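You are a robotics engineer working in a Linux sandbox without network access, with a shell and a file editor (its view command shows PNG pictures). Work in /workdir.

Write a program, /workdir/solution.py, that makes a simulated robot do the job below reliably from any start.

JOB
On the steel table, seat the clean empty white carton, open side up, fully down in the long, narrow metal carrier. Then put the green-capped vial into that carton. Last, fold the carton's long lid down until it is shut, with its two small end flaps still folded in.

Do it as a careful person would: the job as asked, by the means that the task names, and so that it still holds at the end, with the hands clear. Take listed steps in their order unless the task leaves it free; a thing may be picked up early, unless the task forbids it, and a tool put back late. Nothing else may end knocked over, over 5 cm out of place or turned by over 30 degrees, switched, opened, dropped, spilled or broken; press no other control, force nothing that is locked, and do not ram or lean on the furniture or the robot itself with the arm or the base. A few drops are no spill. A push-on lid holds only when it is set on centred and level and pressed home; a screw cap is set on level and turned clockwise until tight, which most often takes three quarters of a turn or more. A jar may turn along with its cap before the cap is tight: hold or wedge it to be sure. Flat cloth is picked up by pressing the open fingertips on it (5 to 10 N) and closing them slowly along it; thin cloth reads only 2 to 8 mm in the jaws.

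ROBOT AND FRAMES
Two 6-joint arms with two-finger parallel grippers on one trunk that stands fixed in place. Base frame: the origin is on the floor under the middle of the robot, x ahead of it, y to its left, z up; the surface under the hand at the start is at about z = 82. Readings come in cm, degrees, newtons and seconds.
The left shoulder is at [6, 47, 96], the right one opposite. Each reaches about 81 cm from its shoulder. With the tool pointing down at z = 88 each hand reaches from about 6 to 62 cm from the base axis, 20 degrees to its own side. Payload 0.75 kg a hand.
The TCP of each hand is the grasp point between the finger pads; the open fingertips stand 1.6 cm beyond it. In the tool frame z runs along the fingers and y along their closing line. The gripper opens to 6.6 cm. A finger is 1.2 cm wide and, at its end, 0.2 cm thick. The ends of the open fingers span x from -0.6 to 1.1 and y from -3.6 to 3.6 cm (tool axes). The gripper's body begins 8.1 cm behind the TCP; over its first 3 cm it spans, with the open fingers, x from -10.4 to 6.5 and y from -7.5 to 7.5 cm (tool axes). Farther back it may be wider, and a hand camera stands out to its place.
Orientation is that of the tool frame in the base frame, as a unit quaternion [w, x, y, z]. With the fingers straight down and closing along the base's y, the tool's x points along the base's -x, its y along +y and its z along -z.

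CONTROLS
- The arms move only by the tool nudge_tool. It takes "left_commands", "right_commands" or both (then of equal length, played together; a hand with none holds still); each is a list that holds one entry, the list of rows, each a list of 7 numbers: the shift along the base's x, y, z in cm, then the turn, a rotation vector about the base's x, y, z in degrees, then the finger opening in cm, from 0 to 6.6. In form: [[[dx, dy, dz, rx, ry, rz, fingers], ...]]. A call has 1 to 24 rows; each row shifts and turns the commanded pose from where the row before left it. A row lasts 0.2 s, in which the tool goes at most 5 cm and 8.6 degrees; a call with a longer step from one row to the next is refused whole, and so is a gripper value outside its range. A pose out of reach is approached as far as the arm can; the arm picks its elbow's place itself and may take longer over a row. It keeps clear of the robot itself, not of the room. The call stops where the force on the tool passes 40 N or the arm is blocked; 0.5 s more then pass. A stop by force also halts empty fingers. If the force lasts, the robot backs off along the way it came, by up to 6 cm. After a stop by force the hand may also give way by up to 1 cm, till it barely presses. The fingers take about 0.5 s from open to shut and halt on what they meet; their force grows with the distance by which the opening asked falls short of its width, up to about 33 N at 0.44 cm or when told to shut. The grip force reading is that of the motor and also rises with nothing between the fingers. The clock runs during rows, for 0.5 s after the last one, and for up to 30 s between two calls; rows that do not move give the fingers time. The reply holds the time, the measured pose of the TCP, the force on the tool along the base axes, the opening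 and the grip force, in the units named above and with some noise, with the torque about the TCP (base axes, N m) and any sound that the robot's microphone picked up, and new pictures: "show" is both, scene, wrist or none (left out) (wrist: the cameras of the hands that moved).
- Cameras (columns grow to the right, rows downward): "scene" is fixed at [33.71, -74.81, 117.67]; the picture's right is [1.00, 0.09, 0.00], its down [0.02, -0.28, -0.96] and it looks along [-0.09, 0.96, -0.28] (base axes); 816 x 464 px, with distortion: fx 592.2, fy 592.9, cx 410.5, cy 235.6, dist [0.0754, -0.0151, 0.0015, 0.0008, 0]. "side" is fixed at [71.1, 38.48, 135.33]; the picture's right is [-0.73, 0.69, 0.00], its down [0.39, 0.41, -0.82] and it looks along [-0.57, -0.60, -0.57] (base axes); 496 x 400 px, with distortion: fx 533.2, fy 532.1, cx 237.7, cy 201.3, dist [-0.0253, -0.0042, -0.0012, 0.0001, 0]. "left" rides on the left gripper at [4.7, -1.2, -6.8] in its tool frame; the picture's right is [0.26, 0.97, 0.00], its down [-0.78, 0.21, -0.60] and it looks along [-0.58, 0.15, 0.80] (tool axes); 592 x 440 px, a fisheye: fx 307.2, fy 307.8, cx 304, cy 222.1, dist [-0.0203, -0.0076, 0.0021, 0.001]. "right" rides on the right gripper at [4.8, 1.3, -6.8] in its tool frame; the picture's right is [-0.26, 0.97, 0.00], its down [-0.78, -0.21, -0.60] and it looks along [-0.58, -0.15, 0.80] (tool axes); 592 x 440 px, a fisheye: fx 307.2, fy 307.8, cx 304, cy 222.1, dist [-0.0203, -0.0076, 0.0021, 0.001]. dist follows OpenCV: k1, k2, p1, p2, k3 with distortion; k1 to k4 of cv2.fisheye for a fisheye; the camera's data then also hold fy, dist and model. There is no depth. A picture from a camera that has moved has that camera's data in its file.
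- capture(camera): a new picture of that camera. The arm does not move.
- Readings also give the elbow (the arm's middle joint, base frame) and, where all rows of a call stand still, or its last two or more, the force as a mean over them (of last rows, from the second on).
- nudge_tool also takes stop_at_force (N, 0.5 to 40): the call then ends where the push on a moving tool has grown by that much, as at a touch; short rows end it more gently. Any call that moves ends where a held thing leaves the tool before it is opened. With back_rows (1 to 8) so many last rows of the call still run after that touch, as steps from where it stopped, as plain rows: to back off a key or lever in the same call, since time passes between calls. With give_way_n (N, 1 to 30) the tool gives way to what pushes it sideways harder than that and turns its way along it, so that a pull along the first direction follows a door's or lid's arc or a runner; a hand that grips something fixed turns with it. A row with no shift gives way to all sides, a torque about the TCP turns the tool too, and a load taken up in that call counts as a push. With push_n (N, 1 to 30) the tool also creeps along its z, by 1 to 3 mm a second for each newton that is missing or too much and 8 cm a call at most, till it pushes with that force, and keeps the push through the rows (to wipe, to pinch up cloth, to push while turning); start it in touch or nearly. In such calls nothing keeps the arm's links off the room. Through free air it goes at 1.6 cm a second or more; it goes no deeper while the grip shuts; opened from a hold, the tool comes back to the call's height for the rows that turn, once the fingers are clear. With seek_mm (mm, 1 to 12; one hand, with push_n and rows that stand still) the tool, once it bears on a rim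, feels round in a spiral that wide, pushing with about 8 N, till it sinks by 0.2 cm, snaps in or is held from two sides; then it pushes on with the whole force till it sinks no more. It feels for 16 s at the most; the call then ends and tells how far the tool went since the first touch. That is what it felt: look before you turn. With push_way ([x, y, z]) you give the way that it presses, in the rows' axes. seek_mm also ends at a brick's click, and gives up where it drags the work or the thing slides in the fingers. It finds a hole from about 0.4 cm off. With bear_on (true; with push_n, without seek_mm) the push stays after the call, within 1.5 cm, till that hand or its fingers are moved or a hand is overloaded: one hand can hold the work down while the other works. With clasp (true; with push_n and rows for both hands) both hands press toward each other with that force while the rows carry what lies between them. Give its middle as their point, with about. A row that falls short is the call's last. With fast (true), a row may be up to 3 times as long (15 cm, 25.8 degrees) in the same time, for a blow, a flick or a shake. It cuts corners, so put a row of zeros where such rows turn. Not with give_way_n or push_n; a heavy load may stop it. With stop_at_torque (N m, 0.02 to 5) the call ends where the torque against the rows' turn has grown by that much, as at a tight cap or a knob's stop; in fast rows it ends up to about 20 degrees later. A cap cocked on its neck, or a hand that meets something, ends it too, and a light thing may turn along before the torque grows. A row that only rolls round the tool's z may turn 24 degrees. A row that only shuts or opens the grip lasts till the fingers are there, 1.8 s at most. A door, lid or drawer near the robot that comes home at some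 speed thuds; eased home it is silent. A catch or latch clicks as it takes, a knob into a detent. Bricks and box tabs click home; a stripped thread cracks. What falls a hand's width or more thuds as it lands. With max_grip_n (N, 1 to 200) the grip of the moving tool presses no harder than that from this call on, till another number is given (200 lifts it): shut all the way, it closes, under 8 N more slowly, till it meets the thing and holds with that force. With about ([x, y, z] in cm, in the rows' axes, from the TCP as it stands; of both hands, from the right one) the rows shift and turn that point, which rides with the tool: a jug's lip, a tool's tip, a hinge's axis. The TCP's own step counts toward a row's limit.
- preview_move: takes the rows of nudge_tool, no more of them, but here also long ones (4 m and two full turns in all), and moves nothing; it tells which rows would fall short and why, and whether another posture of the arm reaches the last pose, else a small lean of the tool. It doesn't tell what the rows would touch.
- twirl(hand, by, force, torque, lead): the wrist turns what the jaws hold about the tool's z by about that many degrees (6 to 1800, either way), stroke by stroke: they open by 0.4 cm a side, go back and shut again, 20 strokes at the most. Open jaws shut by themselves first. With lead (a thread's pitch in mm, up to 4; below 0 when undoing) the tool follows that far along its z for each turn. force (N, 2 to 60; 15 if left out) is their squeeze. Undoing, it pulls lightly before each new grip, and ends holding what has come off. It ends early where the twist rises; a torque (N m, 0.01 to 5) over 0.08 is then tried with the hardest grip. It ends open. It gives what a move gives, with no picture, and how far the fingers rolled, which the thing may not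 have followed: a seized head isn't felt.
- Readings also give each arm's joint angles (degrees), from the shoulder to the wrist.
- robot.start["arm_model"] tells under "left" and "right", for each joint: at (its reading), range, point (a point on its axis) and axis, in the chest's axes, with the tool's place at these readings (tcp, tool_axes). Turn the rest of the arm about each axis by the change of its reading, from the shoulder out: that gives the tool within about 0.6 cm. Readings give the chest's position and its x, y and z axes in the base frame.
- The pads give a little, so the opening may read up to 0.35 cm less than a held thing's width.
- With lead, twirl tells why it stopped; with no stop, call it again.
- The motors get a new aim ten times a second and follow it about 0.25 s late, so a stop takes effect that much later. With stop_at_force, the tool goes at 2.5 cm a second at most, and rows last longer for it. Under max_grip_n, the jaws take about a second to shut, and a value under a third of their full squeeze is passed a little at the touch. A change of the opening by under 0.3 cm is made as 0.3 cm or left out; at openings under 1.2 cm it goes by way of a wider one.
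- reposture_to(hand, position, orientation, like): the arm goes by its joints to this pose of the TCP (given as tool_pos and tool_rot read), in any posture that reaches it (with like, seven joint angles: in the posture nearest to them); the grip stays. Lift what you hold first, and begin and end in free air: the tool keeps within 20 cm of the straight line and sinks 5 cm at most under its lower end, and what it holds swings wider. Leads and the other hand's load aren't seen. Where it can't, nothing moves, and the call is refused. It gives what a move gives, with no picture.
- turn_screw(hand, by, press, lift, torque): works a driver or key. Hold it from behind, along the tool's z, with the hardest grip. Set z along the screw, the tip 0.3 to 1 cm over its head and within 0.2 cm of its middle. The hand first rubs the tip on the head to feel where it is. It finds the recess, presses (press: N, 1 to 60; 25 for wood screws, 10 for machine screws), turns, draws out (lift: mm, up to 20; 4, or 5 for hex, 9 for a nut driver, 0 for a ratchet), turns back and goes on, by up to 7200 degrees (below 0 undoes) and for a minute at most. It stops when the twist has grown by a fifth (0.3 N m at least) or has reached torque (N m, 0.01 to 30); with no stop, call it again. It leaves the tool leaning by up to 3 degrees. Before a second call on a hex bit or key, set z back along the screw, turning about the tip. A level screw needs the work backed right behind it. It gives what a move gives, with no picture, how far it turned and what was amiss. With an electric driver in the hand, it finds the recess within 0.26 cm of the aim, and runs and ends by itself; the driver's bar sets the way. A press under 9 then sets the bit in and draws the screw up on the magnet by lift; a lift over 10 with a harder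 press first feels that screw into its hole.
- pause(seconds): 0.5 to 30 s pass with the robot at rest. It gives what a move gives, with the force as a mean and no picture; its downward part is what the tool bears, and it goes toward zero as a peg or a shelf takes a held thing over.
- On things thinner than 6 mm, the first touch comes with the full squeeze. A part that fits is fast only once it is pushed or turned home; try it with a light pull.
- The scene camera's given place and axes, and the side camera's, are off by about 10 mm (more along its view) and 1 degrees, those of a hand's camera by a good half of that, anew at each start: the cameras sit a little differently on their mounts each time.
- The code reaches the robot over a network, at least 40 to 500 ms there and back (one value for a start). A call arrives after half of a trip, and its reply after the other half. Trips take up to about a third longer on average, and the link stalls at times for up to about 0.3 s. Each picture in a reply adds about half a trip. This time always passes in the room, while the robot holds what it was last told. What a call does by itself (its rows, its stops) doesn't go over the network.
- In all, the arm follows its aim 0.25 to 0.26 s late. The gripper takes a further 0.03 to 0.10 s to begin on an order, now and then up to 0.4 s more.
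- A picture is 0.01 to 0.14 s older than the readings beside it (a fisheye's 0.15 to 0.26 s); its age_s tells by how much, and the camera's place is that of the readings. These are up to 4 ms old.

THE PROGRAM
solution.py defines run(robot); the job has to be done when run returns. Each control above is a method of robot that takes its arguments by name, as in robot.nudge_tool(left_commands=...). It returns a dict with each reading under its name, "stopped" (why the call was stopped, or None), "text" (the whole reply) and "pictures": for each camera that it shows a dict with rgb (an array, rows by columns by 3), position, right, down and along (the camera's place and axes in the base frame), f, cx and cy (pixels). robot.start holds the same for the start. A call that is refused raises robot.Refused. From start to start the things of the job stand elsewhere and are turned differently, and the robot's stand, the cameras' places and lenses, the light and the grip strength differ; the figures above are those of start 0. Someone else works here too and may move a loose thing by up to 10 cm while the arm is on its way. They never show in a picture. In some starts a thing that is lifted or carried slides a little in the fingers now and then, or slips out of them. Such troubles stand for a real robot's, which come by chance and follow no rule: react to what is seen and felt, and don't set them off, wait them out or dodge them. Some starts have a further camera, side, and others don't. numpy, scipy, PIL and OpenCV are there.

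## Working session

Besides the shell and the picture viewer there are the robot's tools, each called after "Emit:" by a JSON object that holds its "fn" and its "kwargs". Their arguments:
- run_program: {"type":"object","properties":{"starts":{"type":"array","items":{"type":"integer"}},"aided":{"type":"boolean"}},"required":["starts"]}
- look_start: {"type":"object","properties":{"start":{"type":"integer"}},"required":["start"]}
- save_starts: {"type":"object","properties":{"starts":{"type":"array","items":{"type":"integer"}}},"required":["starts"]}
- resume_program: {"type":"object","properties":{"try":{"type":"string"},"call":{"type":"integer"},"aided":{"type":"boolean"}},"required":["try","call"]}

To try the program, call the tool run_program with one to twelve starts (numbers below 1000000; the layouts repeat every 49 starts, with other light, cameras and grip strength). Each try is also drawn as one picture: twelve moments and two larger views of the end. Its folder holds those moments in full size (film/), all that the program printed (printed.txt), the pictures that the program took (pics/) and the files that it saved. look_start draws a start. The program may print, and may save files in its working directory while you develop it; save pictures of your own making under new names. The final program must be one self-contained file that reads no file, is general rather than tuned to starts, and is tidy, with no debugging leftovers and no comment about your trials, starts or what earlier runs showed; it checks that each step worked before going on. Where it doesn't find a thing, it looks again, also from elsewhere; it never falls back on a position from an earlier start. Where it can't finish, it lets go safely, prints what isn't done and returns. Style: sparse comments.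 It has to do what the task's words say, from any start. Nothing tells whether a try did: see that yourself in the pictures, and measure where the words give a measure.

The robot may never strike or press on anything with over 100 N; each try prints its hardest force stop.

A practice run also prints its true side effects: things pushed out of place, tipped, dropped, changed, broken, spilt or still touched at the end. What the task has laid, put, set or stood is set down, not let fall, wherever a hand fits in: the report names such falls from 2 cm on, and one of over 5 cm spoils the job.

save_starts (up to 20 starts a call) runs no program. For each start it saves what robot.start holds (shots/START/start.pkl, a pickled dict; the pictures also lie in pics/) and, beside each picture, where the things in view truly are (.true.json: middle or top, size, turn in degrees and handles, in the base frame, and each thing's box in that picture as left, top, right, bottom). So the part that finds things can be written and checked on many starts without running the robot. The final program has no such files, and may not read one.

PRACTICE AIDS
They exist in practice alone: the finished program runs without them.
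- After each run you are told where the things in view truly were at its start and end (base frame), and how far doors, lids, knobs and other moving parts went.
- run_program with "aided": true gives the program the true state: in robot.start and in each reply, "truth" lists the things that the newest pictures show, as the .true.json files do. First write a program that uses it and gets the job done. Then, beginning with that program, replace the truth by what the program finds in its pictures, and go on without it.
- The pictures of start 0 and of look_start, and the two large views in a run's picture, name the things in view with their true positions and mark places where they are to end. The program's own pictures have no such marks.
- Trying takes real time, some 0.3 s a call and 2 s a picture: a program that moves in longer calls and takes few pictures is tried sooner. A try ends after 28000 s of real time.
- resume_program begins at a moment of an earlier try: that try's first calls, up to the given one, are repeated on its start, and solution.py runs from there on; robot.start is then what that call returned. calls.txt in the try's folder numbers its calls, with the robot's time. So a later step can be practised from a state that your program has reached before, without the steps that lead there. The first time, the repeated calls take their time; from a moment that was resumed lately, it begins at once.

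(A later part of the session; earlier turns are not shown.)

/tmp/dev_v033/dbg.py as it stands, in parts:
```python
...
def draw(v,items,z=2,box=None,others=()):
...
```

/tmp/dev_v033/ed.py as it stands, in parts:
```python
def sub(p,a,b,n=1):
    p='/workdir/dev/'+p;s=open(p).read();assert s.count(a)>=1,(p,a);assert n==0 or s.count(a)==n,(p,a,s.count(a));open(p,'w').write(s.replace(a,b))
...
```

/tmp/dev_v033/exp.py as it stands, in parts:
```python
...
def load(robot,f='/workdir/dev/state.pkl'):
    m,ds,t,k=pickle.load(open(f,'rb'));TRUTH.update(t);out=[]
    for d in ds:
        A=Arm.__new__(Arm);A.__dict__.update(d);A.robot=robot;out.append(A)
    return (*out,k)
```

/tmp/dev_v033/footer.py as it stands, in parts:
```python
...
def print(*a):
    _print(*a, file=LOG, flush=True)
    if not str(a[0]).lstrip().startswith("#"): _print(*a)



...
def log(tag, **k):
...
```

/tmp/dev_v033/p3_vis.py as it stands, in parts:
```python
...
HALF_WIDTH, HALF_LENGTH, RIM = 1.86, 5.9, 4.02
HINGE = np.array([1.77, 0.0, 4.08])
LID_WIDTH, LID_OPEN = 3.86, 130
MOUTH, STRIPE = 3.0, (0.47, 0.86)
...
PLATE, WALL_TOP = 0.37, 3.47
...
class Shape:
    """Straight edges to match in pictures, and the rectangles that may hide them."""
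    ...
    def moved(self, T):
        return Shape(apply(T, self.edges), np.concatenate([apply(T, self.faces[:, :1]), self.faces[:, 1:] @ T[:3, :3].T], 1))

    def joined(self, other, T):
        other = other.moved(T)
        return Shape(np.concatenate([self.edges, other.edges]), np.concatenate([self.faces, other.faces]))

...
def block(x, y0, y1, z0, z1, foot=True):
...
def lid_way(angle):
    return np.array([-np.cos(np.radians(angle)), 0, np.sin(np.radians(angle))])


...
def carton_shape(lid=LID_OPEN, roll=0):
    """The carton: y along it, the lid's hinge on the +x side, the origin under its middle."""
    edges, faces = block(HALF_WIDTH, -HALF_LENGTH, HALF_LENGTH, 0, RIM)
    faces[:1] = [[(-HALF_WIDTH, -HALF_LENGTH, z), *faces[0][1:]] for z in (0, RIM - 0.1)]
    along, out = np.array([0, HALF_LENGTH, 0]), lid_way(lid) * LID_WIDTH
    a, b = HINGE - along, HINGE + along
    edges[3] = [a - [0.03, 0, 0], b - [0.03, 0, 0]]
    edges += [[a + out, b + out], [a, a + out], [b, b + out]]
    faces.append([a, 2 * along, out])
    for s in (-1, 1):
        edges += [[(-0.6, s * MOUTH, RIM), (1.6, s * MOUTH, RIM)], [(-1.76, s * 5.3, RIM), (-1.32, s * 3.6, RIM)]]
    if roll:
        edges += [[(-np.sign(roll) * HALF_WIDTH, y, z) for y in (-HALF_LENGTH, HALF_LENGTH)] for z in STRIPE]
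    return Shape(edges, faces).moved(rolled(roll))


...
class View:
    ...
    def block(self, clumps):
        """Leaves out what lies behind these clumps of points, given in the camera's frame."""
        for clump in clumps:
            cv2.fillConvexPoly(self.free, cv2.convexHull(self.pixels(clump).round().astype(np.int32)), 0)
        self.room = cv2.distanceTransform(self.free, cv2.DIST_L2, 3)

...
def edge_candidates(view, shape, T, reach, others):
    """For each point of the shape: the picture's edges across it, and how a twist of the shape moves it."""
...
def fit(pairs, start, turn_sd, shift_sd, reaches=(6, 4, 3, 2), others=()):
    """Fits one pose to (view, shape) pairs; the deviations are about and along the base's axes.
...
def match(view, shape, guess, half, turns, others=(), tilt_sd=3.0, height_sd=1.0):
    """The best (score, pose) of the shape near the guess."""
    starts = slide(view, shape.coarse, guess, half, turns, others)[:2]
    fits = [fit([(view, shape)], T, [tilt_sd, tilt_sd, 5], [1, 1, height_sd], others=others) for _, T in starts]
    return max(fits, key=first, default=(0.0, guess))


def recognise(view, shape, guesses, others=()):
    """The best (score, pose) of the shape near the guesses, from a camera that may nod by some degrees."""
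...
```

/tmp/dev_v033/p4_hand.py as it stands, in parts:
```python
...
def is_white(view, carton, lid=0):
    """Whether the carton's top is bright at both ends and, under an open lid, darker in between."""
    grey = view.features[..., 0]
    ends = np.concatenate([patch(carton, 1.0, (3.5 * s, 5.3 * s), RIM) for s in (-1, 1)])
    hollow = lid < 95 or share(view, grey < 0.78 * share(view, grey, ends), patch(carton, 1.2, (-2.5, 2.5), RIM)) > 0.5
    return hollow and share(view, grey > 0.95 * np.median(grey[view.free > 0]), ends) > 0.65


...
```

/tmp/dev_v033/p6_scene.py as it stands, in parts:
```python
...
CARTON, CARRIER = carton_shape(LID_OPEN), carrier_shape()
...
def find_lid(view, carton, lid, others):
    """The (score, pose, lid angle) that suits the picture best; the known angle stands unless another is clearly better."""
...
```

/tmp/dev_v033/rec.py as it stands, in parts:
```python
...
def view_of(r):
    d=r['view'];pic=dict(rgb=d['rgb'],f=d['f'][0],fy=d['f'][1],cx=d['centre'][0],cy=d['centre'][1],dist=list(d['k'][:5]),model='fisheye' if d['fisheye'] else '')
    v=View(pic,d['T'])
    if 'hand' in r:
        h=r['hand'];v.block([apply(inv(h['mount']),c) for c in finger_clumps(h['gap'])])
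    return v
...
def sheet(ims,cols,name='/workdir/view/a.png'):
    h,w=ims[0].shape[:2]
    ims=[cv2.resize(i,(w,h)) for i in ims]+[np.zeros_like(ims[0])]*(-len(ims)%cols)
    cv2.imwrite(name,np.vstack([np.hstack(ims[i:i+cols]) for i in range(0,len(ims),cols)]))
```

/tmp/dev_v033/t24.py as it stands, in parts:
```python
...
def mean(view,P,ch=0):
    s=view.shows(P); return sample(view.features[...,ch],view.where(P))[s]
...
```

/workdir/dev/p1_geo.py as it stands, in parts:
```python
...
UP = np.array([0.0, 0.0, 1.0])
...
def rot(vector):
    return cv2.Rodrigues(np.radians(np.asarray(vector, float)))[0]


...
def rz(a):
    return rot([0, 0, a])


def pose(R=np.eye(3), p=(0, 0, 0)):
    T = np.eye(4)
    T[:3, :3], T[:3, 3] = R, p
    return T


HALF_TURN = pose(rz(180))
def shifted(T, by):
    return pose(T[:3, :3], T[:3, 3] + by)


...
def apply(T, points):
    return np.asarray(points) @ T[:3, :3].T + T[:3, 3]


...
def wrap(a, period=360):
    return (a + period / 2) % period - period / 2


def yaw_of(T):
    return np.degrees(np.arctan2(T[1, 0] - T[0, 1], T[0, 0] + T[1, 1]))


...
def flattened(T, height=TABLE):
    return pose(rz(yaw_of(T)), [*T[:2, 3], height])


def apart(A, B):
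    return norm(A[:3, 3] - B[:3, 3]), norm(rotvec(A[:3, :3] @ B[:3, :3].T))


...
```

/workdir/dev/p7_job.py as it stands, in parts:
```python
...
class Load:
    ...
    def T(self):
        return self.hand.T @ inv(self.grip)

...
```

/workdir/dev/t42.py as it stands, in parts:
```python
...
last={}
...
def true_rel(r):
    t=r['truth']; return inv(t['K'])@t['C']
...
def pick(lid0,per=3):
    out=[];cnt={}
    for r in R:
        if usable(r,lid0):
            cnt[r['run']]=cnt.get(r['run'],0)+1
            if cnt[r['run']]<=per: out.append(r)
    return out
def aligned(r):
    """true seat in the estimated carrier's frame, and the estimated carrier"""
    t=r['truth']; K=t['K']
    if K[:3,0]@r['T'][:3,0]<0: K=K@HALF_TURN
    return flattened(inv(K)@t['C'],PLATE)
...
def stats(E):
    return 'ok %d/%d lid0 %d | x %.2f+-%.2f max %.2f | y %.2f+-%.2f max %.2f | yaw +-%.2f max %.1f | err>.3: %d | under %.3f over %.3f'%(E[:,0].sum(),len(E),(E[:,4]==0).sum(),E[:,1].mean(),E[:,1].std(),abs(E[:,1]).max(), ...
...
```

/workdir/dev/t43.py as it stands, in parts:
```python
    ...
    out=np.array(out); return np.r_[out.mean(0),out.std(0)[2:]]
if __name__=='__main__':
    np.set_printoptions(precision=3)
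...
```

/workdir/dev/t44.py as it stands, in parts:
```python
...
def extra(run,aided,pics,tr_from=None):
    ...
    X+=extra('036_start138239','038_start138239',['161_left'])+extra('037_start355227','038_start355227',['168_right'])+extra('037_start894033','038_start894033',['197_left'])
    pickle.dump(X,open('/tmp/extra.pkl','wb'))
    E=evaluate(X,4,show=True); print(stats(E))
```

```bash
cd /workdir && cat > dev/t45.py <<'E'
from t42 import *
import p3_vis,p6_scene
from t43 import make
X=pickle.load(open('/tmp/extra.pkl','rb'))
old=p6_scene.find_seated
def solve(found, prior, back, reach):
    place, strength, A, worth = map(np.concatenate, zip(*found))
    x = np.zeros(len(back))
    if len(A) < 12:
        return 0.0, x
    for blur in np.geomspace(reach * 0.5, max(reach * 0.2, 0.7), 6):
        w = strength * np.exp(-0.5 * ((place - (A @ x)[:, None]) / blur) ** 2)
        total = w.sum(1)
        weight = worth * total / (total + 0.15) / (4 * blur ** 2)
        wanted = (w * place).sum(1) / (total + 1e-9)
        x = np.linalg.solve(A.T @ (A * weight[:, None]) + prior, A.T @ (weight * wanted) + prior @ back)
    hits = (strength * np.exp(-0.5 * (place - (A @ x)[:, None]) ** 2)).max(1)
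    return float(hits @ worth / (worth.sum() + 5)), x
def fit_seat(view, K, shape, seat, reaches=(5,4,3,2),ysd=0.15):
    prior=np.diag(np.array([2,2,2,.5,.5,.5,3,.5,ysd])**-2.0)
    for reach in reaches:
        inside=shape.moved(seat)
        found=[]
        for part,other,moves in ((CARRIER,inside,0),(inside,CARRIER,1)):
            place,strength,A,worth=edge_candidates(view,part,K,reach,[(other,K)])
            found.append((place,strength,np.c_[A,moves*A[:,2:5]],worth))
        score,x=solve(found,prior,np.r_[np.zeros(8),-seat[1,3]],reach)
        K,seat=K@pose(rot(x[:3]),x[3:6]),pose(rz(x[6]),[*x[7:],0])@seat
    return score,K,seat
OPT=dict(mode=1,ysd=0.15,reaches=(5,4,3,2))
def new(view, carrier, seat, lid):
    shape = carton_shape(lid)
    _, K = recognise(view, CARRIER.joined(shape, seat), [carrier])
    C = K @ seat
    (score, K), turned = (match(view, CARRIER, T, 0.5, (0,), [(shape, C)], 0.5, 0.1) for T in (K, K @ HALF_TURN))
    _, K = max((score + 0.03, K), turned, key=first)
    _, C = match(view, shape, C, 1.5, (-3, 0, 3), [(CARRIER, K)], 0.5, 0.1)
    found = [find_lid(view, C, lid, [(CARRIER, K)])]
    if abs(found[0][2] - lid) > 20:
        found.append(find_lid(view, C @ HALF_TURN, lid, [(CARRIER, K)]))
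    _, C, lid = max(found, key=first)
    shape, seat = carton_shape(lid), flattened(inv(K) @ C, PLATE)
    starts=[seat]+[pose(rz(180*(seat[0,0]<0)),[x,0,PLATE]) for x in ((0,) if OPT['mode']==2 else ())]
    _, K, seat = max((fit_seat(view,K,shape,s,OPT['reaches'],OPT['ysd']) for s in starts),key=first)
    under, _ = fit([(view, CARRIER)], K, [0.5] * 3, [0.2, 0.2, 0.1], (3, 2), [(shape, K @ seat)])
    over, C = fit([(view, shape)], K @ seat, [3] * 3, [1] * 3, (4, 3, 2), [(CARRIER, K)])
    far, turn = apart(C, K @ seat)
    log("seated", view=view, T=K, seat=seat, rel=np.r_[seat[:2, 3], wrap(yaw_of(seat), 180)], s=np.r_[under, over, far, turn], lid=lid)
    if under > 0.5 and over > 0.52 and far < 0.8 and turn < 5 and abs(seat[1, 3]) < 0.8 and is_white(view, C):
        return K, seat, lid
def hard(S,f,n=2,seed=0,show=False,ns=1.0):
    rng=np.random.default_rng(seed); E=[]
    for r in S:
        v=r.get('_v') or view_of(r); r['_v']=v; tr=aligned(r)
        for i in range(n):
            K=shifted(flattened(r['T'])@pose(rz(rng.normal()*2)),rng.normal(size=3)*[0.7,0.7,0.4])
            seat=tr@pose(rz(rng.normal()*2*ns),[rng.normal()*0.3*ns,rng.normal()*0.3*ns,0])
            lid=0 if r['truth']['lid']<1 else 130
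            out=f(v,K,seat,lid)
            s=last['seat']
            if last['T'][:3,0]@r['T'][:3,0]<0: s=HALF_TURN@s
            away=np.sign((r['T'][:3,3]-v.T[:3,3])@r['T'][:3,1]); hs=np.sign(tr[0,0])
            d=apply(inv(r['T']),v.T[:3,3])
            e=[out is not None,(s[0,3]-tr[0,3])*hs,(s[1,3]-tr[1,3])*away,wrap(yaw_of(s)-yaw_of(tr),180),last['lid'],np.degrees(np.arctan2(d[2]-4,norm(d[:2]))),d[0]*hs,*last['s']]
            E.append(e)
            if show and (not e[0] or abs(e[1])+.05*abs(e[3])>0.3 or (lid==0 and e[4]>0)): print(r['run'],r['n'],np.array(e,float))
    return np.array(E,float)
if __name__=='__main__':
    S=pick(True,1)+X+X
    if sys.argv[1]=='old': print('old',stats(hard(S,old,3,show=True)))
    else:
        OPT['mode']=int(sys.argv[1]); print('new',OPT,stats(hard(S,new,3,show=True)))
E
cd dev && export OMP_NUM_THREADS=1 OPENBLAS_NUM_THREADS=1 && (python t45.py old > /tmp/o.txt & python t45.py 2 > /tmp/n.txt; wait); cat /tmp/o.txt /tmp/n.txt
```

```text
024_start113 147 [ 1.    0.36  0.2  -0.97  5.   45.26 -2.44  0.66  0.81  0.09  2.32]
024_start126 167 [ 0.   -0.12  0.12 -0.93  0.   52.02  1.03  0.69  0.89  0.39  5.95]
024_start131 170 [  0.     0.33  -1.48  -2.8  110.    35.8   -1.1    0.45   0.24   0.26   1.18]
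026_start164 228 [ 1.    0.37  0.26 -1.16  5.   49.33 -1.33  0.77  0.81  0.14  1.94]
027_start29 255 [ 1.    0.5   0.18  0.66  0.   49.67  1.53  0.74  0.53  0.2   1.29]
027_start30 252 [ 0.    0.51 -0.02  0.78  0.   45.28  1.1   0.77  0.51  0.05  0.56]
027_start30 252 [ 1.    0.26 -0.01 -1.27  0.   45.28  1.1   0.67  0.78  0.09  0.48]
027_start30 252 [ 0.   -0.01 -0.25  0.16  0.   45.28  1.1   0.55  0.84  0.37  5.55]
028_start38 289 [ 1.    0.32 -0.19 -1.6   0.   36.02 -1.26  0.73  0.61  0.11  1.21]
028_start40 313 [ 1.   -0.37 -0.14  4.83  0.   22.71 -4.31  0.59  0.8   0.29  2.34]
032_start39 131 [ 1.    0.32  0.2   0.49  5.   47.94  3.93  0.77  0.7   0.18  2.52]
033_start37 279 [ 1.   -0.26  0.08  3.29  0.   38.04 -3.05  0.58  0.81  0.14  1.44]
033_start43 296 [ 1.    0.35  0.1  -0.58  0.   50.21 -1.5   0.78  0.89  0.02  0.2 ]
038_start138239 137 [ 0.   -0.08 -1.3   0.   50.   40.36 -0.67  0.67  0.38  0.66  3.28]
038_start355227 145 [ 1.   -0.27 -0.15  1.98  0.   45.59 -2.28  0.58  0.79  0.03  0.28]
038_start355227 145 [ 0.   -0.03 -1.22  0.75  0.   45.59 -2.28  0.64  0.82  0.1   1.22]
036_start138239 161_left [ 1.    0.44  0.33  0.24  5.   38.68 -2.25  0.67  0.76  0.11  1.82]
037_start355227 168_right [ 1.    0.38  0.2   0.34  0.   45.64 -1.86  0.81  0.89  0.08  1.42]
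037_start355227 168_right [ 1.    0.32  0.17  0.3   0.   45.64 -1.86  0.8   0.89  0.12  1.58]
037_start355227 168_right [ 1.    0.38  0.2   0.27  0.   45.64 -1.86  0.81  0.89  0.08  1.42]
037_start355227 168_right [ 1.    0.32  0.05  0.85  0.   45.64 -1.86  0.8   0.89  0.2   1.96]
037_start355227 168_right [ 1.    0.42 -0.14 -0.21  0.   45.64 -1.86  0.81  0.89  0.45  3.36]
037_start894033 197_left [ 1.   -0.46  0.35  1.79  0.   51.52 -0.17  0.64  0.54  0.18  1.85]
old ok 150/156 lid0 150 | x 0.12+-0.14 max 0.51 | y 0.05+-0.29 max 1.48 | yaw +-0.90 max 4.8 | err>.3: 19 | under 0.748 over 0.794
024_start113 147 [ 1.    0.13  0.08 -0.26  5.   45.26 -2.44  0.75  0.8   0.33  4.13]
024_start131 170 [  0.     0.18   0.03   1.45 110.    35.8   -1.1    0.5    0.33   0.36   2.63]
026_start164 228 [ 1.    0.2   0.1  -0.76  5.   49.33 -1.33  0.76  0.81  0.32  3.12]
027_start30 252 [ 1.    0.33 -0.07 -1.17  0.   45.28  1.1   0.7   0.78  0.17  1.5 ]
027_start30 252 [ 1.    0.29 -0.31 -0.83  0.   45.28  1.1   0.66  0.84  0.15  0.83]
028_start38 289 [ 1.    0.31  0.04 -1.11  0.   36.02 -1.26  0.72  0.69  0.45  3.34]
028_start40 313 [ 1.   -0.26 -0.07  4.69  0.   22.71 -4.31  0.61  0.79  0.1   1.66]
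032_start39 131 [ 1.    0.33  0.14  0.34  5.   47.94  3.93  0.76  0.65  0.12  1.77]
033_start37 279 [ 1.   -0.2   0.09  3.32  0.   38.04 -3.05  0.56  0.83  0.14  1.79]
038_start138239 137 [ 1.   -0.09  0.16 -1.02 50.   40.36 -0.67  0.68  0.55  0.5   2.77]
036_start138239 161_left [ 1.    0.22  0.11  0.01  5.   38.68 -2.25  0.72  0.76  0.42  3.85]
037_start355227 168_right [ 1.    0.37  0.02  0.29  0.   45.64 -1.86  0.81  0.89  0.24  1.02]
037_start355227 168_right [ 1.    0.37  0.02  0.29  0.   45.64 -1.86  0.81  0.89  0.24  1.02]
037_start355227 168_right [ 1.    0.37  0.02  0.29  0.   45.64 -1.86  0.81  0.89  0.24  1.02]
037_start355227 168_right [ 1.    0.37  0.02  0.3   0.   45.64 -1.86  0.81  0.89  0.24  1.01]
037_start355227 168_right [ 1.    0.4  -0.    0.13  0.   45.64 -1.86  0.82  0.89  0.25  2.16]
037_start355227 168_right [ 1.    0.4  -0.    0.1   0.   45.64 -1.86  0.82  0.89  0.25  2.14]
037_start894033 197_left [ 1.   -0.27  0.24  2.28  0.   51.52 -0.17  0.67  0.56  0.55  3.42]
new {'mode': 2, 'ysd': 0.15, 'reaches': (5, 4, 3, 2)} ok 155/156 lid0 150 | x 0.17+-0.10 max 0.40 | y 0.03+-0.12 max 0.68 | yaw +-0.80 max 4.7 | err>.3: 13 | under 0.764 over 0.810
```

```bash
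cd /workdir && python - <<'E'
import json,glob
f=sorted(glob.glob('runs/040_start673242/pics/*.true.json'))
print(f[-3:])
for p in (glob.glob('shots/0/pics/*scene.true.json')+f[-1:]):
    d=json.load(open(p))
    d=d if isinstance(d,list) else d.get('things',d)
    for t in d:
        if t['name'] in('empty carton','carton lid','carton carrier'): print(t)
E
```

```text
[]
{'name': 'empty carton', 'centre': [40.8, 5.3, 84.1], 'size': [3.8, 11.8, 4.1], 'yaw': -16.0, 'tilt': 0, 'foot_top_z': [82.0, 86.1], 'box': [490, 280, 536, 337]}
{'name': 'carton carrier', 'top': [39.0, -13.7, 82.4], 'size': [4.6, 12.2], 'yaw': 3.0}
{'name': 'empty carton', 'top': [40.8, 5.3, 82.2], 'size': [3.5, 11.5], 'yaw': -16.0}
{'name': 'carton lid', 'centre': [43.8, 4.4, 87.6], 'handles': [[44.7, 4.2, 88.8]], 'moves': 'turns', 'axis': [0.28, 0.96, 0.0], 'pivot': [42.6, 4.8, 86.2], 'now': 130.2, 'shut_open': [0.0, 165.0], 'box': [519, 267, 553, 312]}
{'name': 'carton carrier', 'centre': [39.0, -13.7, 83.8], 'size': [4.7, 20.4, 3.6], 'yaw': 3.0, 'tilt': 0, 'foot_top_z': [82.0, 85.6], 'box': [482, 335, 546, 447]}
{'name': 'carton lid', 'centre': [52.0, 9.5, 87.7], 'handles': [[52.1, 8.6, 89.0]], 'moves': 'turns', 'axis': [1.0, 0.07, 0.0], 'pivot': [51.9, 10.6, 86.2], 'now': 125.0, 'shut_open': [0.0, 165.0], 'box': [548, 268, 636, 284]}
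```

```bash
cd /workdir && cat > dev/t46.py <<'E'
from t45 import *
import itertools
S=pick(True,1)+X[5:]
def make2(free,hinge,top,hl=5.9,rim=True):
    edges, faces = block(HALF_WIDTH, -HALF_LENGTH, HALF_LENGTH, 0, RIM)
    if not rim: edges=[e for i,e in enumerate(edges) if i%3]
    else: del edges[3]
    faces[:1] = [[(-HALF_WIDTH, -HALF_LENGTH, z), *faces[0][1:]] for z in (0, RIM - 0.1)]
    a,b=np.array([hinge,-hl,top]),np.array([hinge,hl,top]); out=np.array([free-hinge,0,0])
    edges+=[[a,b],[a+out,b+out],[a,a+out],[b,b+out]]; faces.append([a,b-a,out])
    return Shape(edges,faces)
for r in S:
    v=r['_v']=view_of(r); s,K=fit([(v,CARRIER.joined(carton_shape(0),aligned(r)))],r['T'],[2]*3,[.5]*3,(4,3,2)); r['K']=K
def score(sh):
    out=[]
    for r in S:
        v=r['_v']; tr=aligned(r)
        s,K,seat=fit_seat(v,r['K'],sh,tr,(5,4,3,2,2),0.3)
        over,C=fit([(v,sh)],K@seat,[3]*3,[1]*3,(4,3,2),[(CARRIER,K)])
        away=np.sign((K[:3,3]-v.T[:3,3])@K[:3,1])
        out.append([s,over,*apart(C,K@seat),(seat[0,3]-tr[0,3])*np.sign(tr[0,0]),(seat[1,3]-tr[1,3])*away,wrap(yaw_of(seat)-yaw_of(tr),180)])
    out=np.array(out); return np.r_[out.mean(0),out.std(0)[4:]]
np.set_printoptions(precision=3)
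print(len(S),score(carton_shape(0)))
for free,hinge,top,rim in list(itertools.product((-1.88,-1.95),(1.8,1.88),(4.08,4.16,4.24),(True,False)))[int(sys.argv[1])::2]:
    print(free,hinge,top,rim,score(make2(free,hinge,top,rim=rim)),flush=True)
E
cd dev && export OMP_NUM_THREADS=1 OPENBLAS_NUM_THREADS=1 && (python t46.py 0 > /tmp/o.txt & python t46.py 1 > /tmp/n.txt; wait); cat /tmp/o.txt /tmp/n.txt
```

```text
38 [ 0.772  0.832  0.189  0.786  0.156  0.082 -0.017  0.074  0.087  0.75 ]
-1.88 1.8 4.08 True [ 0.758  0.845  0.371  1.107  0.034  0.045 -0.066  0.075  0.086  0.68 ]
-1.88 1.8 4.16 True [ 0.751  0.793  0.283  1.064  0.031  0.004 -0.088  0.071  0.081  0.709]
-1.88 1.8 4.24 True [ 0.745  0.753  0.217  1.056  0.026 -0.063 -0.103  0.069  0.129  0.714]
-1.88 1.88 4.08 True [ 0.795  0.882  0.144  0.688 -0.007  0.064 -0.031  0.071  0.086  0.681]
-1.88 1.88 4.16 True [ 0.78   0.828  0.098  0.704 -0.008  0.018 -0.022  0.072  0.085  0.709]
-1.88 1.88 4.24 True [ 0.764  0.79   0.088  0.703 -0.011 -0.052 -0.062  0.085  0.12   0.774]
-1.95 1.8 4.08 True [ 0.788  0.854  0.178  0.778  0.064  0.063 -0.093  0.063  0.086  0.626]
-1.95 1.8 4.16 True [ 0.771  0.803  0.122  0.76   0.06   0.02  -0.135  0.069  0.088  0.597]
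-1.95 1.8 4.24 True [ 0.76   0.76   0.112  0.894  0.056 -0.053 -0.126  0.071  0.118  0.565]
-1.95 1.88 4.08 True [ 0.79   0.872  0.126  0.716  0.027  0.082 -0.096  0.074  0.085  0.563]
-1.95 1.88 4.16 True [ 0.768  0.816  0.158  0.781  0.028  0.038 -0.121  0.075  0.088  0.537]
-1.95 1.88 4.24 True [ 0.747  0.778  0.195  0.947  0.018 -0.027 -0.059  0.088  0.119  0.625]
38 [ 0.772  0.832  0.189  0.786  0.156  0.082 -0.017  0.074  0.087  0.75 ]
-1.88 1.8 4.08 False [ 0.754  0.843  0.366  1.136  0.035  0.016 -0.061  0.071  0.092  0.705]
-1.88 1.8 4.16 False [ 0.766  0.844  0.3    1.067  0.033 -0.052 -0.051  0.074  0.114  0.753]
-1.88 1.8 4.24 False [ 0.773  0.844  0.239  1.065  0.027 -0.115 -0.116  0.072  0.142  0.692]
-1.88 1.88 4.08 False [ 0.793  0.886  0.135  0.675 -0.006  0.04  -0.041  0.07   0.087  0.719]
-1.88 1.88 4.16 False [ 0.796  0.886  0.091  0.625 -0.013 -0.027 -0.033  0.082  0.107  0.678]
-1.88 1.88 4.24 False [ 0.791  0.888  0.095  0.694 -0.015 -0.091 -0.087  0.09   0.135  0.777]
-1.95 1.8 4.08 False [ 0.784  0.855  0.179  0.855  0.063  0.035 -0.107  0.062  0.093  0.633]
-1.95 1.8 4.16 False [ 0.787  0.855  0.122  0.843  0.054 -0.034 -0.125  0.077  0.113  0.588]
-1.95 1.8 4.24 False [ 0.787  0.853  0.103  0.825  0.056 -0.1   -0.132  0.075  0.139  0.571]
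-1.95 1.88 4.08 False [ 0.787  0.872  0.123  0.736  0.025  0.059 -0.088  0.076  0.089  0.568]
-1.95 1.88 4.16 False [ 0.781  0.875  0.164  0.811  0.025 -0.006 -0.106  0.081  0.109  0.527]
-1.95 1.88 4.24 False [ 0.774  0.873  0.187  0.906  0.009 -0.073 -0.081  0.105  0.138  0.733]
```

```bash
cd /workdir/dev && rm -rf /tmp/dev_v036 && mkdir /tmp/dev_v036 && cp p?_*.py /tmp/dev_v036/ && cat ed.py && python - <<'E'
from ed import *
sub('p3_vis.py','''HINGE = np.array([1.77, 0.0, 4.08])
''','''HINGE, HINGE_OUTSIDE = np.array([1.77, 0.0, 4.08]), np.array([1.89, 0.0, 4.1])
''')
sub('p3_vis.py','''    along, out = np.array([0, HALF_LENGTH, 0]), lid_way(lid) * LID_WIDTH
    a, b = HINGE - along, HINGE + along
''','''    hinge, width = (HINGE, LID_WIDTH) if lid > 60 else (HINGE_OUTSIDE, 2 * HINGE_OUTSIDE[0])
    along, out = np.array([0, HALF_LENGTH, 0]), lid_way(lid) * width
    a, b = hinge - along, hinge + along
''')
E
export OMP_NUM_THREADS=1 OPENBLAS_NUM_THREADS=1 && (python t45.py old > /tmp/o.txt & python t45.py 2 > /tmp/n.txt; wait); cat /tmp/o.txt /tmp/n.txt
```

```text
def sub(p,a,b,n=1):
    p='/workdir/dev/'+p;s=open(p).read();assert s.count(a)>=1,(p,a);assert n==0 or s.count(a)==n,(p,a,s.count(a));open(p,'w').write(s.replace(a,b))
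def cut(p,a,b,new):
    p='/workdir/dev/'+p;s=open(p).read();assert s.count(a)==1,(p,a,s.count(a));i=s.index(a);j=s.index(b,i+1);open(p,'w').write(s[:i]+new+s[j:])
020_start31 161 [ 0.   -0.12  0.62  1.08  0.   23.98  0.16  0.61  0.68  1.48  1.33]
023_start111 145 [ 1.   -0.23 -0.09  1.63  0.   30.15  0.03  0.69  0.88  0.13  1.91]
023_start129 263 [ 1.   -0.21  0.07  2.16  0.   22.44  0.66  0.72  0.67  0.32  1.49]
024_start113 147 [ 1.    0.31 -0.19 -0.54  5.   45.26 -2.44  0.59  0.8   0.06  0.73]
026_start164 228 [ 1.    0.29 -0.44 -1.78  5.   49.33 -1.33  0.62  0.78  0.15  1.4 ]
026_start26 211 [ 1.   -0.1   0.26  2.45  5.   40.58 -1.63  0.71  0.74  0.19  2.79]
027_start30 252 [ 1.    0.43 -0.02  1.25  0.   45.28  1.1   0.77  0.55  0.37  1.61]
038_start355227 145 [ 1.   -0.21 -0.18  1.83  0.   45.59 -2.28  0.73  0.91  0.66  4.22]
038_start894033 165 [ 1.    0.37 -0.   -2.38  0.   51.71  0.61  0.62  0.87  0.2   2.97]
039_start673242 201_left [ 0.    0.05  0.49  0.71  0.   24.94  0.57  0.63  0.55  0.95  1.23]
039_start673242 204_left [ 1.    0.24 -0.25 -2.24  0.   22.06  0.54  0.79  0.83  0.08  0.32]
036_start138239 161_left [ 1.   -0.06 -0.28 -2.71  5.   38.68 -2.25  0.6   0.72  0.26  3.57]
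036_start138239 161_left [ 1.    0.34  0.24  0.28  0.   38.68 -2.25  0.6   0.88  0.34  4.46]
037_start355227 168_right [ 0.   -0.36 -0.68  0.26  0.   45.64 -1.86  0.59  0.84  0.59  6.19]
039_start673242 204_left [ 1.    0.24 -0.17 -2.36  0.   22.06  0.54  0.79  0.83  0.18  0.43]
037_start894033 197_left [ 1.    0.28 -0.14  1.25  0.   51.52 -0.17  0.59  0.83  0.11  1.06]
old ok 153/156 lid0 152 | x 0.00+-0.12 max 0.43 | y -0.11+-0.21 max 0.89 | yaw +-0.91 max 2.7 | err>.3: 12 | under 0.748 over 0.839
024_start113 147 [ 1.   -0.02 -0.3  -0.33  5.   45.26 -2.44  0.76  0.8   0.19  2.51]
026_start164 228 [ 1.    0.1  -0.37 -0.45  5.   49.33 -1.33  0.74  0.78  0.16  1.34]
026_start26 211 [ 1.   -0.04 -0.02  0.42  5.   40.58 -1.63  0.73  0.81  0.37  3.14]
027_start30 252 [ 1.    0.26 -0.18 -1.28  0.   45.28  1.1   0.64  0.61  0.24  1.87]
038_start894033 165 [ 1.    0.25  0.03 -1.75  0.   51.71  0.61  0.62  0.87  0.24  3.14]
036_start138239 161_left [ 1.   -0.03  0.09 -1.03  5.   38.68 -2.25  0.68  0.77  0.14  1.98]
037_start894033 197_left [ 1.    0.3  -0.1   1.11  0.   51.52 -0.17  0.57  0.83  0.08  1.14]
new {'mode': 2, 'ysd': 0.15, 'reaches': (5, 4, 3, 2)} ok 156/156 lid0 152 | x 0.03+-0.07 max 0.30 | y -0.00+-0.13 max 0.64 | yaw +-0.50 max 1.8 | err>.3: 3 | under 0.767 over 0.852
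```

```bash
cd /workdir && cat > dev/t47.py <<'E'
from t45 import *
OPT['mode']=2
f=old if sys.argv[1]=='old' else new
S=pick(False,2); print(len(S)); E=hard(S,f,1,show=True); print(sys.argv[1],'open',stats(E),'lid err',np.mean(abs(E[:,4]-130)>5))
bad=[r for r in R if abs(true_rel(r)[2,3]-0.37)>0.2 or r['truth']['ct']>3]
print('not seated',len(bad))
for r in bad:
    v=view_of(r); rel=true_rel(r)
    res=[]
    for seat in (r['seat'],pose(rz(180*(r['seat'][0,0]<0)),PLATE*UP)):
        out=f(v,r['T'],seat,130 if r['truth'].get('lid',130)>60 else 0); res.append((out is not None,last['s'].round(2).tolist()))
    print(r['run'],r['n'],rel[:3,3],r['truth']['ct'],res)
E
cd dev; export OMP_NUM_THREADS=1 OPENBLAS_NUM_THREADS=1 && (python t47.py old > /tmp/o.txt & python t47.py new > /tmp/n.txt; wait); cat /tmp/o.txt /tmp/n.txt
```

```text
Still running in the background as job /tmp/bash_jobs.1000/aa67c81270da (pid 8454).
```

```bash
cat /tmp/bash_jobs.1000/aa67c81270da/stdout | cut -c1-200; cat /tmp/bash_jobs.1000/aa67c81270da/stderr
```

```text
75
020_start19 78 [  1.    -0.38   0.27   3.66 130.    24.4  -10.32   0.7    0.83   0.68   2.44]
020_start31 104 [  0.     0.22  -0.75   1.57 135.    26.28   1.89   0.73   0.44   0.06   0.41]
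023_start130 101 [  1.     0.21  -0.26  -1.91 130.    20.98   1.79   0.78   0.81   0.41   0.19]
023_start130 142 [  1.    -0.53   0.04  -2.06 140.    32.45 -16.11   0.58   0.72   0.14   1.21]
026_start164 104 [  0.     0.17  -0.08  -0.68 140.    50.26   2.72   0.66   0.44   0.86   3.8 ]
026_start26 116 [  0.    -0.31   0.12  -5.32 135.    74.3   -3.35   0.41   0.84   0.05   0.82]
026_start3 104 [  1.     0.26  -0.09  -2.23 130.    40.24   1.86   0.68   0.69   0.12   1.34]
027_start30 162 [  0.    -0.04   0.18  -1.25 130.    64.38   6.47   0.56   0.35   0.2    0.92]
027_start35 177 [  1.    -0.25  -0.06   2.02 130.    70.02  -4.41   0.52   0.88   0.01   0.13]
028_start40 119 [  1.    -0.18   0.13   2.41 135.    35.58 -11.36   0.62   0.81   0.62   2.42]
032_start39 69 [  1.     0.29   0.07   1.73 125.    74.08  -3.57   0.62   0.85   0.1    1.47]
old open ok 71/75 lid0 0 | x -0.02+-0.15 max 0.53 | y -0.04+-0.15 max 0.75 | yaw +-1.16 max 5.3 | err>.3: 8 | under 0.729 over 0.792 lid err 0.17333333333333334
not seated 41
020_start19 137 [-2.94  0.14  0.45] 15 [(False, [0.56, 0.4, 0.11, 1.28]), (False, [0.49, 0.43, 0.29, 2.38])]
020_start19 140 [-2.94  0.14  0.45] 15 [(False, [0.64, 0.55, 0.23, 2.99]), (False, [0.62, 0.48, 0.05, 1.03])]
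020_start28 168 [-5.59  0.31 -0.15] 90 [(False, [0.8, 0.55, 0.06, 0.86]), (False, [0.79, 0.53, 0.03, 0.51])]
020_start28 171 [-5.59  0.31 -0.15] 90 [(False, [0.83, 0.45, 0.18, 1.87]), (False, [0.64, 0.58, 0.26, 1.03])]
020_start28 177 [-5.59  0.31 -0.15] 90 [(False, [0.83, 0.58, 0.21, 1.02]), (False, [0.7, 0.64, 0.31, 1.26])]
020_start28 180 [-5.59  0.31 -0.15] 90 [(False, [0.82, 0.61, 0.02, 0.22]), (False, [0.69, 0.56, 0.23, 2.01])]
020_start28 183 [-5.59  0.31 -0.15] 90 [(False, [0.53, 0.55, 0.12, 0.61]), (False, [0.79, 0.49, 0.03, 0.65])]
020_start28 187 [-5.59  0.31 -0.15] 90 [(False, [0.8, 0.61, 0.49, 4.0]), (False, [0.68, 0.62, 0.34, 1.77])]
020_start28 190 [-5.59  0.31 -0.15] 90 [(False, [0.82, 0.71, 0.29, 0.36]), (False, [0.75, 0.63, 0.18, 0.07])]
020_start28 193 [-5.59  0.31 -0.15] 90 [(False, [0.82, 0.63, 0.42, 2.52]), (False, [0.7, 0.54, 0.01, 0.08])]
020_start28 207 [-5.59  0.31 -0.15] 90 [(False, [0.81, 0.57, 0.09, 1.14]), (False, [0.8, 0.58, 0.42, 2.18])]
020_start28 210 [-5.59  0.31 -0.15] 90 [(False, [0.79, 0.63, 0.05, 0.45]), (False, [0.76, 0.64, 0.19, 1.26])]
020_start28 226 [-5.59  0.31 -0.15] 90 [(False, [0.76, 0.59, 0.08, 1.15]), (False, [0.74, 0.48, 0.14, 2.02])]
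028_start36 51 [-7.62 -5.02  0.35] 74 [(False, [0.73, 0.52, 0.06, 0.32]), (False, [0.7, 0.49, 0.15, 1.41])]
028_start36 54 [-7.62 -5.02  0.35] 74 [(False, [0.74, 0.54, 0.37, 0.88]), (False, [0.66, 0.48, 0.27, 2.66])]
028_start36 92 [-7.62 -5.02  0.35] 74 [(False, [0.6, 0.44, 0.06, 0.65]), (False, [0.71, 0.49, 0.13, 0.31])]
028_start36 226 [-7.62 -5.02  0.35] 74 [(False, [0.37, 0.54, 0.01, 0.16]), (False, [0.66, 0.52, 0.04, 0.25])]
028_start36 229 [-7.62 -5.02  0.35] 74 [(False, [0.69, 0.49, 0.22, 1.72]), (False, [0.71, 0.45, 0.12, 1.37])]
028_start37 51 [2.76 2.75 2.35] 24 [(False, [0.62, 0.34, 0.08, 0.84]), (False, [0.51, 0.24, 0.09, 1.16])]
028_start37 54 [2.76 2.75 2.35] 24 [(False, [0.67, 0.38, 0.28, 2.0]), (False, [0.54, 0.29, 0.27, 2.74])]
028_start37 57 [2.76 2.75 2.35] 24 [(False, [0.66, 0.37, 0.29, 1.61]), (False, [0.59, 0.24, 0.06, 1.6])]
028_start37 62 [2.76 2.75 2.35] 24 [(False, [0.56, 0.35, 0.02, 0.33]), (False, [0.63, 0.23, 0.16, 0.82])]
028_start37 69 [2.76 2.75 2.35] 24 [(False, [0.53, 0.34, 0.39, 1.85]), (False, [0.49, 0.25, 0.03, 0.43])]
028_start39 153 [12.44  0.83  0.25] 75 [(False, [0.73, 0.76, 0.49, 1.79]), (False, [0.77, 0.55, 0.49, 1.35])]
028_start39 186 [12.44  0.83  0.25] 75 [(False, [0.66, 0.49, 0.26, 1.14]), (False, [0.65, 0.5, 0.32, 0.22])]
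028_start39 260 [12.44  0.83  0.25] 75 [(False, [0.7, 0.48, 0.27, 2.05]), (False, [0.65, 0.53, 0.87, 1.77])]
028_start39 263 [12.44  0.83  0.25] 75 [(False, [0.74, 0.64, 0.23, 0.41]), (False, [0.69, 0.57, 0.03, 0.3])]
028_start39 282 [12.44  0.83  0.25] 75 [(False, [0.76, 0.5, 0.15, 1.24]), (False, [0.6, 0.6, 0.49, 1.2])]
028_start40 52 [-5.22  0.48 -0.05] 0 [(True, [0.56, 0.58, 0.73, 0.49]), (True, [0.72, 0.58, 0.52, 1.61])]
028_start40 55 [-5.22  0.48 -0.05] 0 [(False, [0.63, 0.54, 0.21, 2.19]), (False, [0.5, 0.73, 0.05, 0.48])]
029_start36 6 [-7.62 -5.02  0.35] 74 [(False, [0.75, 0.49, 0.08, 0.65]), (False, [0.73, 0.42, 0.08, 0.48])]
029_start36 9 [-7.62 -5.02  0.35] 74 [(False, [0.7, 0.47, 0.09, 0.56]), (False, [0.68, 0.51, 0.28, 2.82])]
030_start36 6 [-7.62 -5.02  0.35] 74 [(False, [0.73, 0.51, 0.04, 0.44]), (False, [0.65, 0.48, 0.05, 1.07])]
030_start36 9 [-7.62 -5.02  0.35] 74 [(False, [0.7, 0.48, 0.11, 0.72]), (False, [0.7, 0.47, 0.05, 0.52])]
031_start36 6 [-7.62 -5.02  0.35] 74 [(False, [0.75, 0.42, 0.29, 2.3]), (False, [0.67, 0.43, 0.23, 2.14])]
031_start36 9 [-7.62 -5.02  0.35] 74 [(False, [0.72, 0.47, 0.12, 0.98]), (False, [0.62, 0.45, 0.14, 1.18])]
033_start37 52 [2.85 2.78 2.35] 24 [(False, [0.62, 0.3, 0.23, 1.97]), (False, [0.5, 0.24, 0.24, 2.54])]
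033_start37 55 [2.85 2.78 2.35] 24 [(False, [0.65, 0.35, 0.27, 2.36]), (False, [0.62, 0.27, 0.22, 1.18])]
033_start37 58 [2.85 2.78 2.35] 24 [(False, [0.69, 0.35, 0.52, 3.96]), (False, [0.57, 0.27, 0.05, 0.74])]
033_start37 63 [2.85 2.78 2.35] 24 [(False, [0.76, 0.27, 0.09, 0.94]), (False, [0.44, 0.19, 0.07, 0.89])]
033_start37 70 [2.85 2.78 2.35] 24 [(False, [0.59, 0.33, 0.02, 0.33]), (False, [0.51, 0.25, 0.16, 0.67])]
bash: line 195:  8459 Killed                     python t47.py new > /tmp/n.txt
```

```bash
cd /workdir/dev; free -m | head -2; sed -i "s/v=r.get('_v') or view_of(r); r\['_v'\]=v; tr=aligned(r)/v=view_of(r); tr=aligned(r)/" t45.py; export OMP_NUM_THREADS=1 OPENBLAS_NUM_THREADS=1; timeout 570 python t47.py new > /tmp/n.txt; grep -v "False.*False" /tmp/n.txt | cut -c1-200; grep -c "False.*False" /tmp/n.txt
```

```text
               total        used        free      shared  buff/cache   available
Mem:            3984         359        3643          13         204        3625
75
023_start130 101 [  1.     0.26  -0.07  -1.51 130.    20.98   1.79   0.79   0.81   0.1    0.21]
023_start130 142 [  1.    -0.29  -0.     0.58 140.    32.45 -16.11   0.52   0.72   0.03   0.59]
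026_start26 116 [  0.    -0.3   -0.03  -5.35 135.    74.3   -3.35   0.44   0.84   0.01   0.05]
026_start3 104 [  1.     0.24  -0.02  -1.61 130.    40.24   1.86   0.7    0.69   0.21   1.14]
027_start30 162 [  0.    -0.38   0.03  -1.28 130.    64.38   6.47   0.68   0.5    0.16   1.79]
027_start35 177 [  1.    -0.21  -0.06   2.04 130.    70.02  -4.41   0.52   0.88   0.01   0.14]
028_start37 106 [  1.    -0.33  -0.07  -0.35 130.    54.54   7.87   0.66   0.6    0.12   1.09]
new open ok 73/75 lid0 0 | x -0.01+-0.12 max 0.38 | y -0.00+-0.09 max 0.55 | yaw +-0.97 max 5.3 | err>.3: 7 | under 0.742 over 0.807 lid err 0.17333333333333334
not seated 41
028_start40 52 [-5.22  0.48 -0.05] 0 [(True, [0.55, 0.62, 0.41, 3.45]), (True, [0.72, 0.59, 0.55, 1.63])]
028_start40 55 [-5.22  0.48 -0.05] 0 [(True, [0.62, 0.61, 0.12, 1.06]), (True, [0.53, 0.74, 0.24, 1.19])]
39
```

```bash
cd /workdir/dev; cat > t48.py <<'E'
from t45 import *
OPT['mode']=2; ims=[]
for r in R:
    if r['run']=='028_start40' and r['n'] in (52,55):
        v=view_of(r)
        for f in (old,new):
            for seat in (r['seat'],pose(rz(180*(r['seat'][0,0]<0)),PLATE*UP)):
                out=f(v,r['T'],seat,130); print(r['n'],f.__name__,seat[:2,3],out is not None,last['rel'],last['s'],last['T'][:3,3],r['truth']['K'][:2,3])
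                if f is new: ims.append(draw(v,[(CARRIER,last['T']),(carton_shape(last['lid']),last['T']@last['seat'])],z=2,box=(700,560)))
sheet(ims,2)
E
python t48.py
```

```text
52 find_seated [-1.49  0.6 ] True [-1.01  0.56  4.22] [0.56 0.58 0.73 0.49] [47.07  8.32 83.5 ] [48.5  8.2]
52 find_seated [0. 0.] True [-1.57  0.5   3.33] [0.72 0.58 0.52 1.61] [47.76  8.2  82.18] [48.5  8.2]
52 new [-1.49  0.6 ] True [-1.12  0.28  4.83] [0.55 0.62 0.41 3.45] [47.27  8.28 82.93] [48.5  8.2]
52 new [0. 0.] True [-1.49  0.39  3.41] [0.72 0.59 0.55 1.63] [47.73  8.21 82.18] [48.5  8.2]
55 find_seated [-0.63 -1.58] False [-0.59 -1.56  3.61] [0.63 0.54 0.21 2.19] [47.87  7.4  83.08] [48.5  8.2]
55 find_seated [0. 0.] False [ 0.63 -0.85  1.38] [0.5  0.73 0.05 0.48] [47.61  7.35 83.74] [48.5  8.2]
55 new [-0.63 -1.58] True [-0.71 -0.11  3.42] [0.62 0.61 0.12 1.06] [47.89  7.38 82.98] [48.5  8.2]
55 new [0. 0.] True [ 0.58 -0.53  1.94] [0.53 0.74 0.24 1.19] [47.63  7.41 83.62] [48.5  8.2]
```

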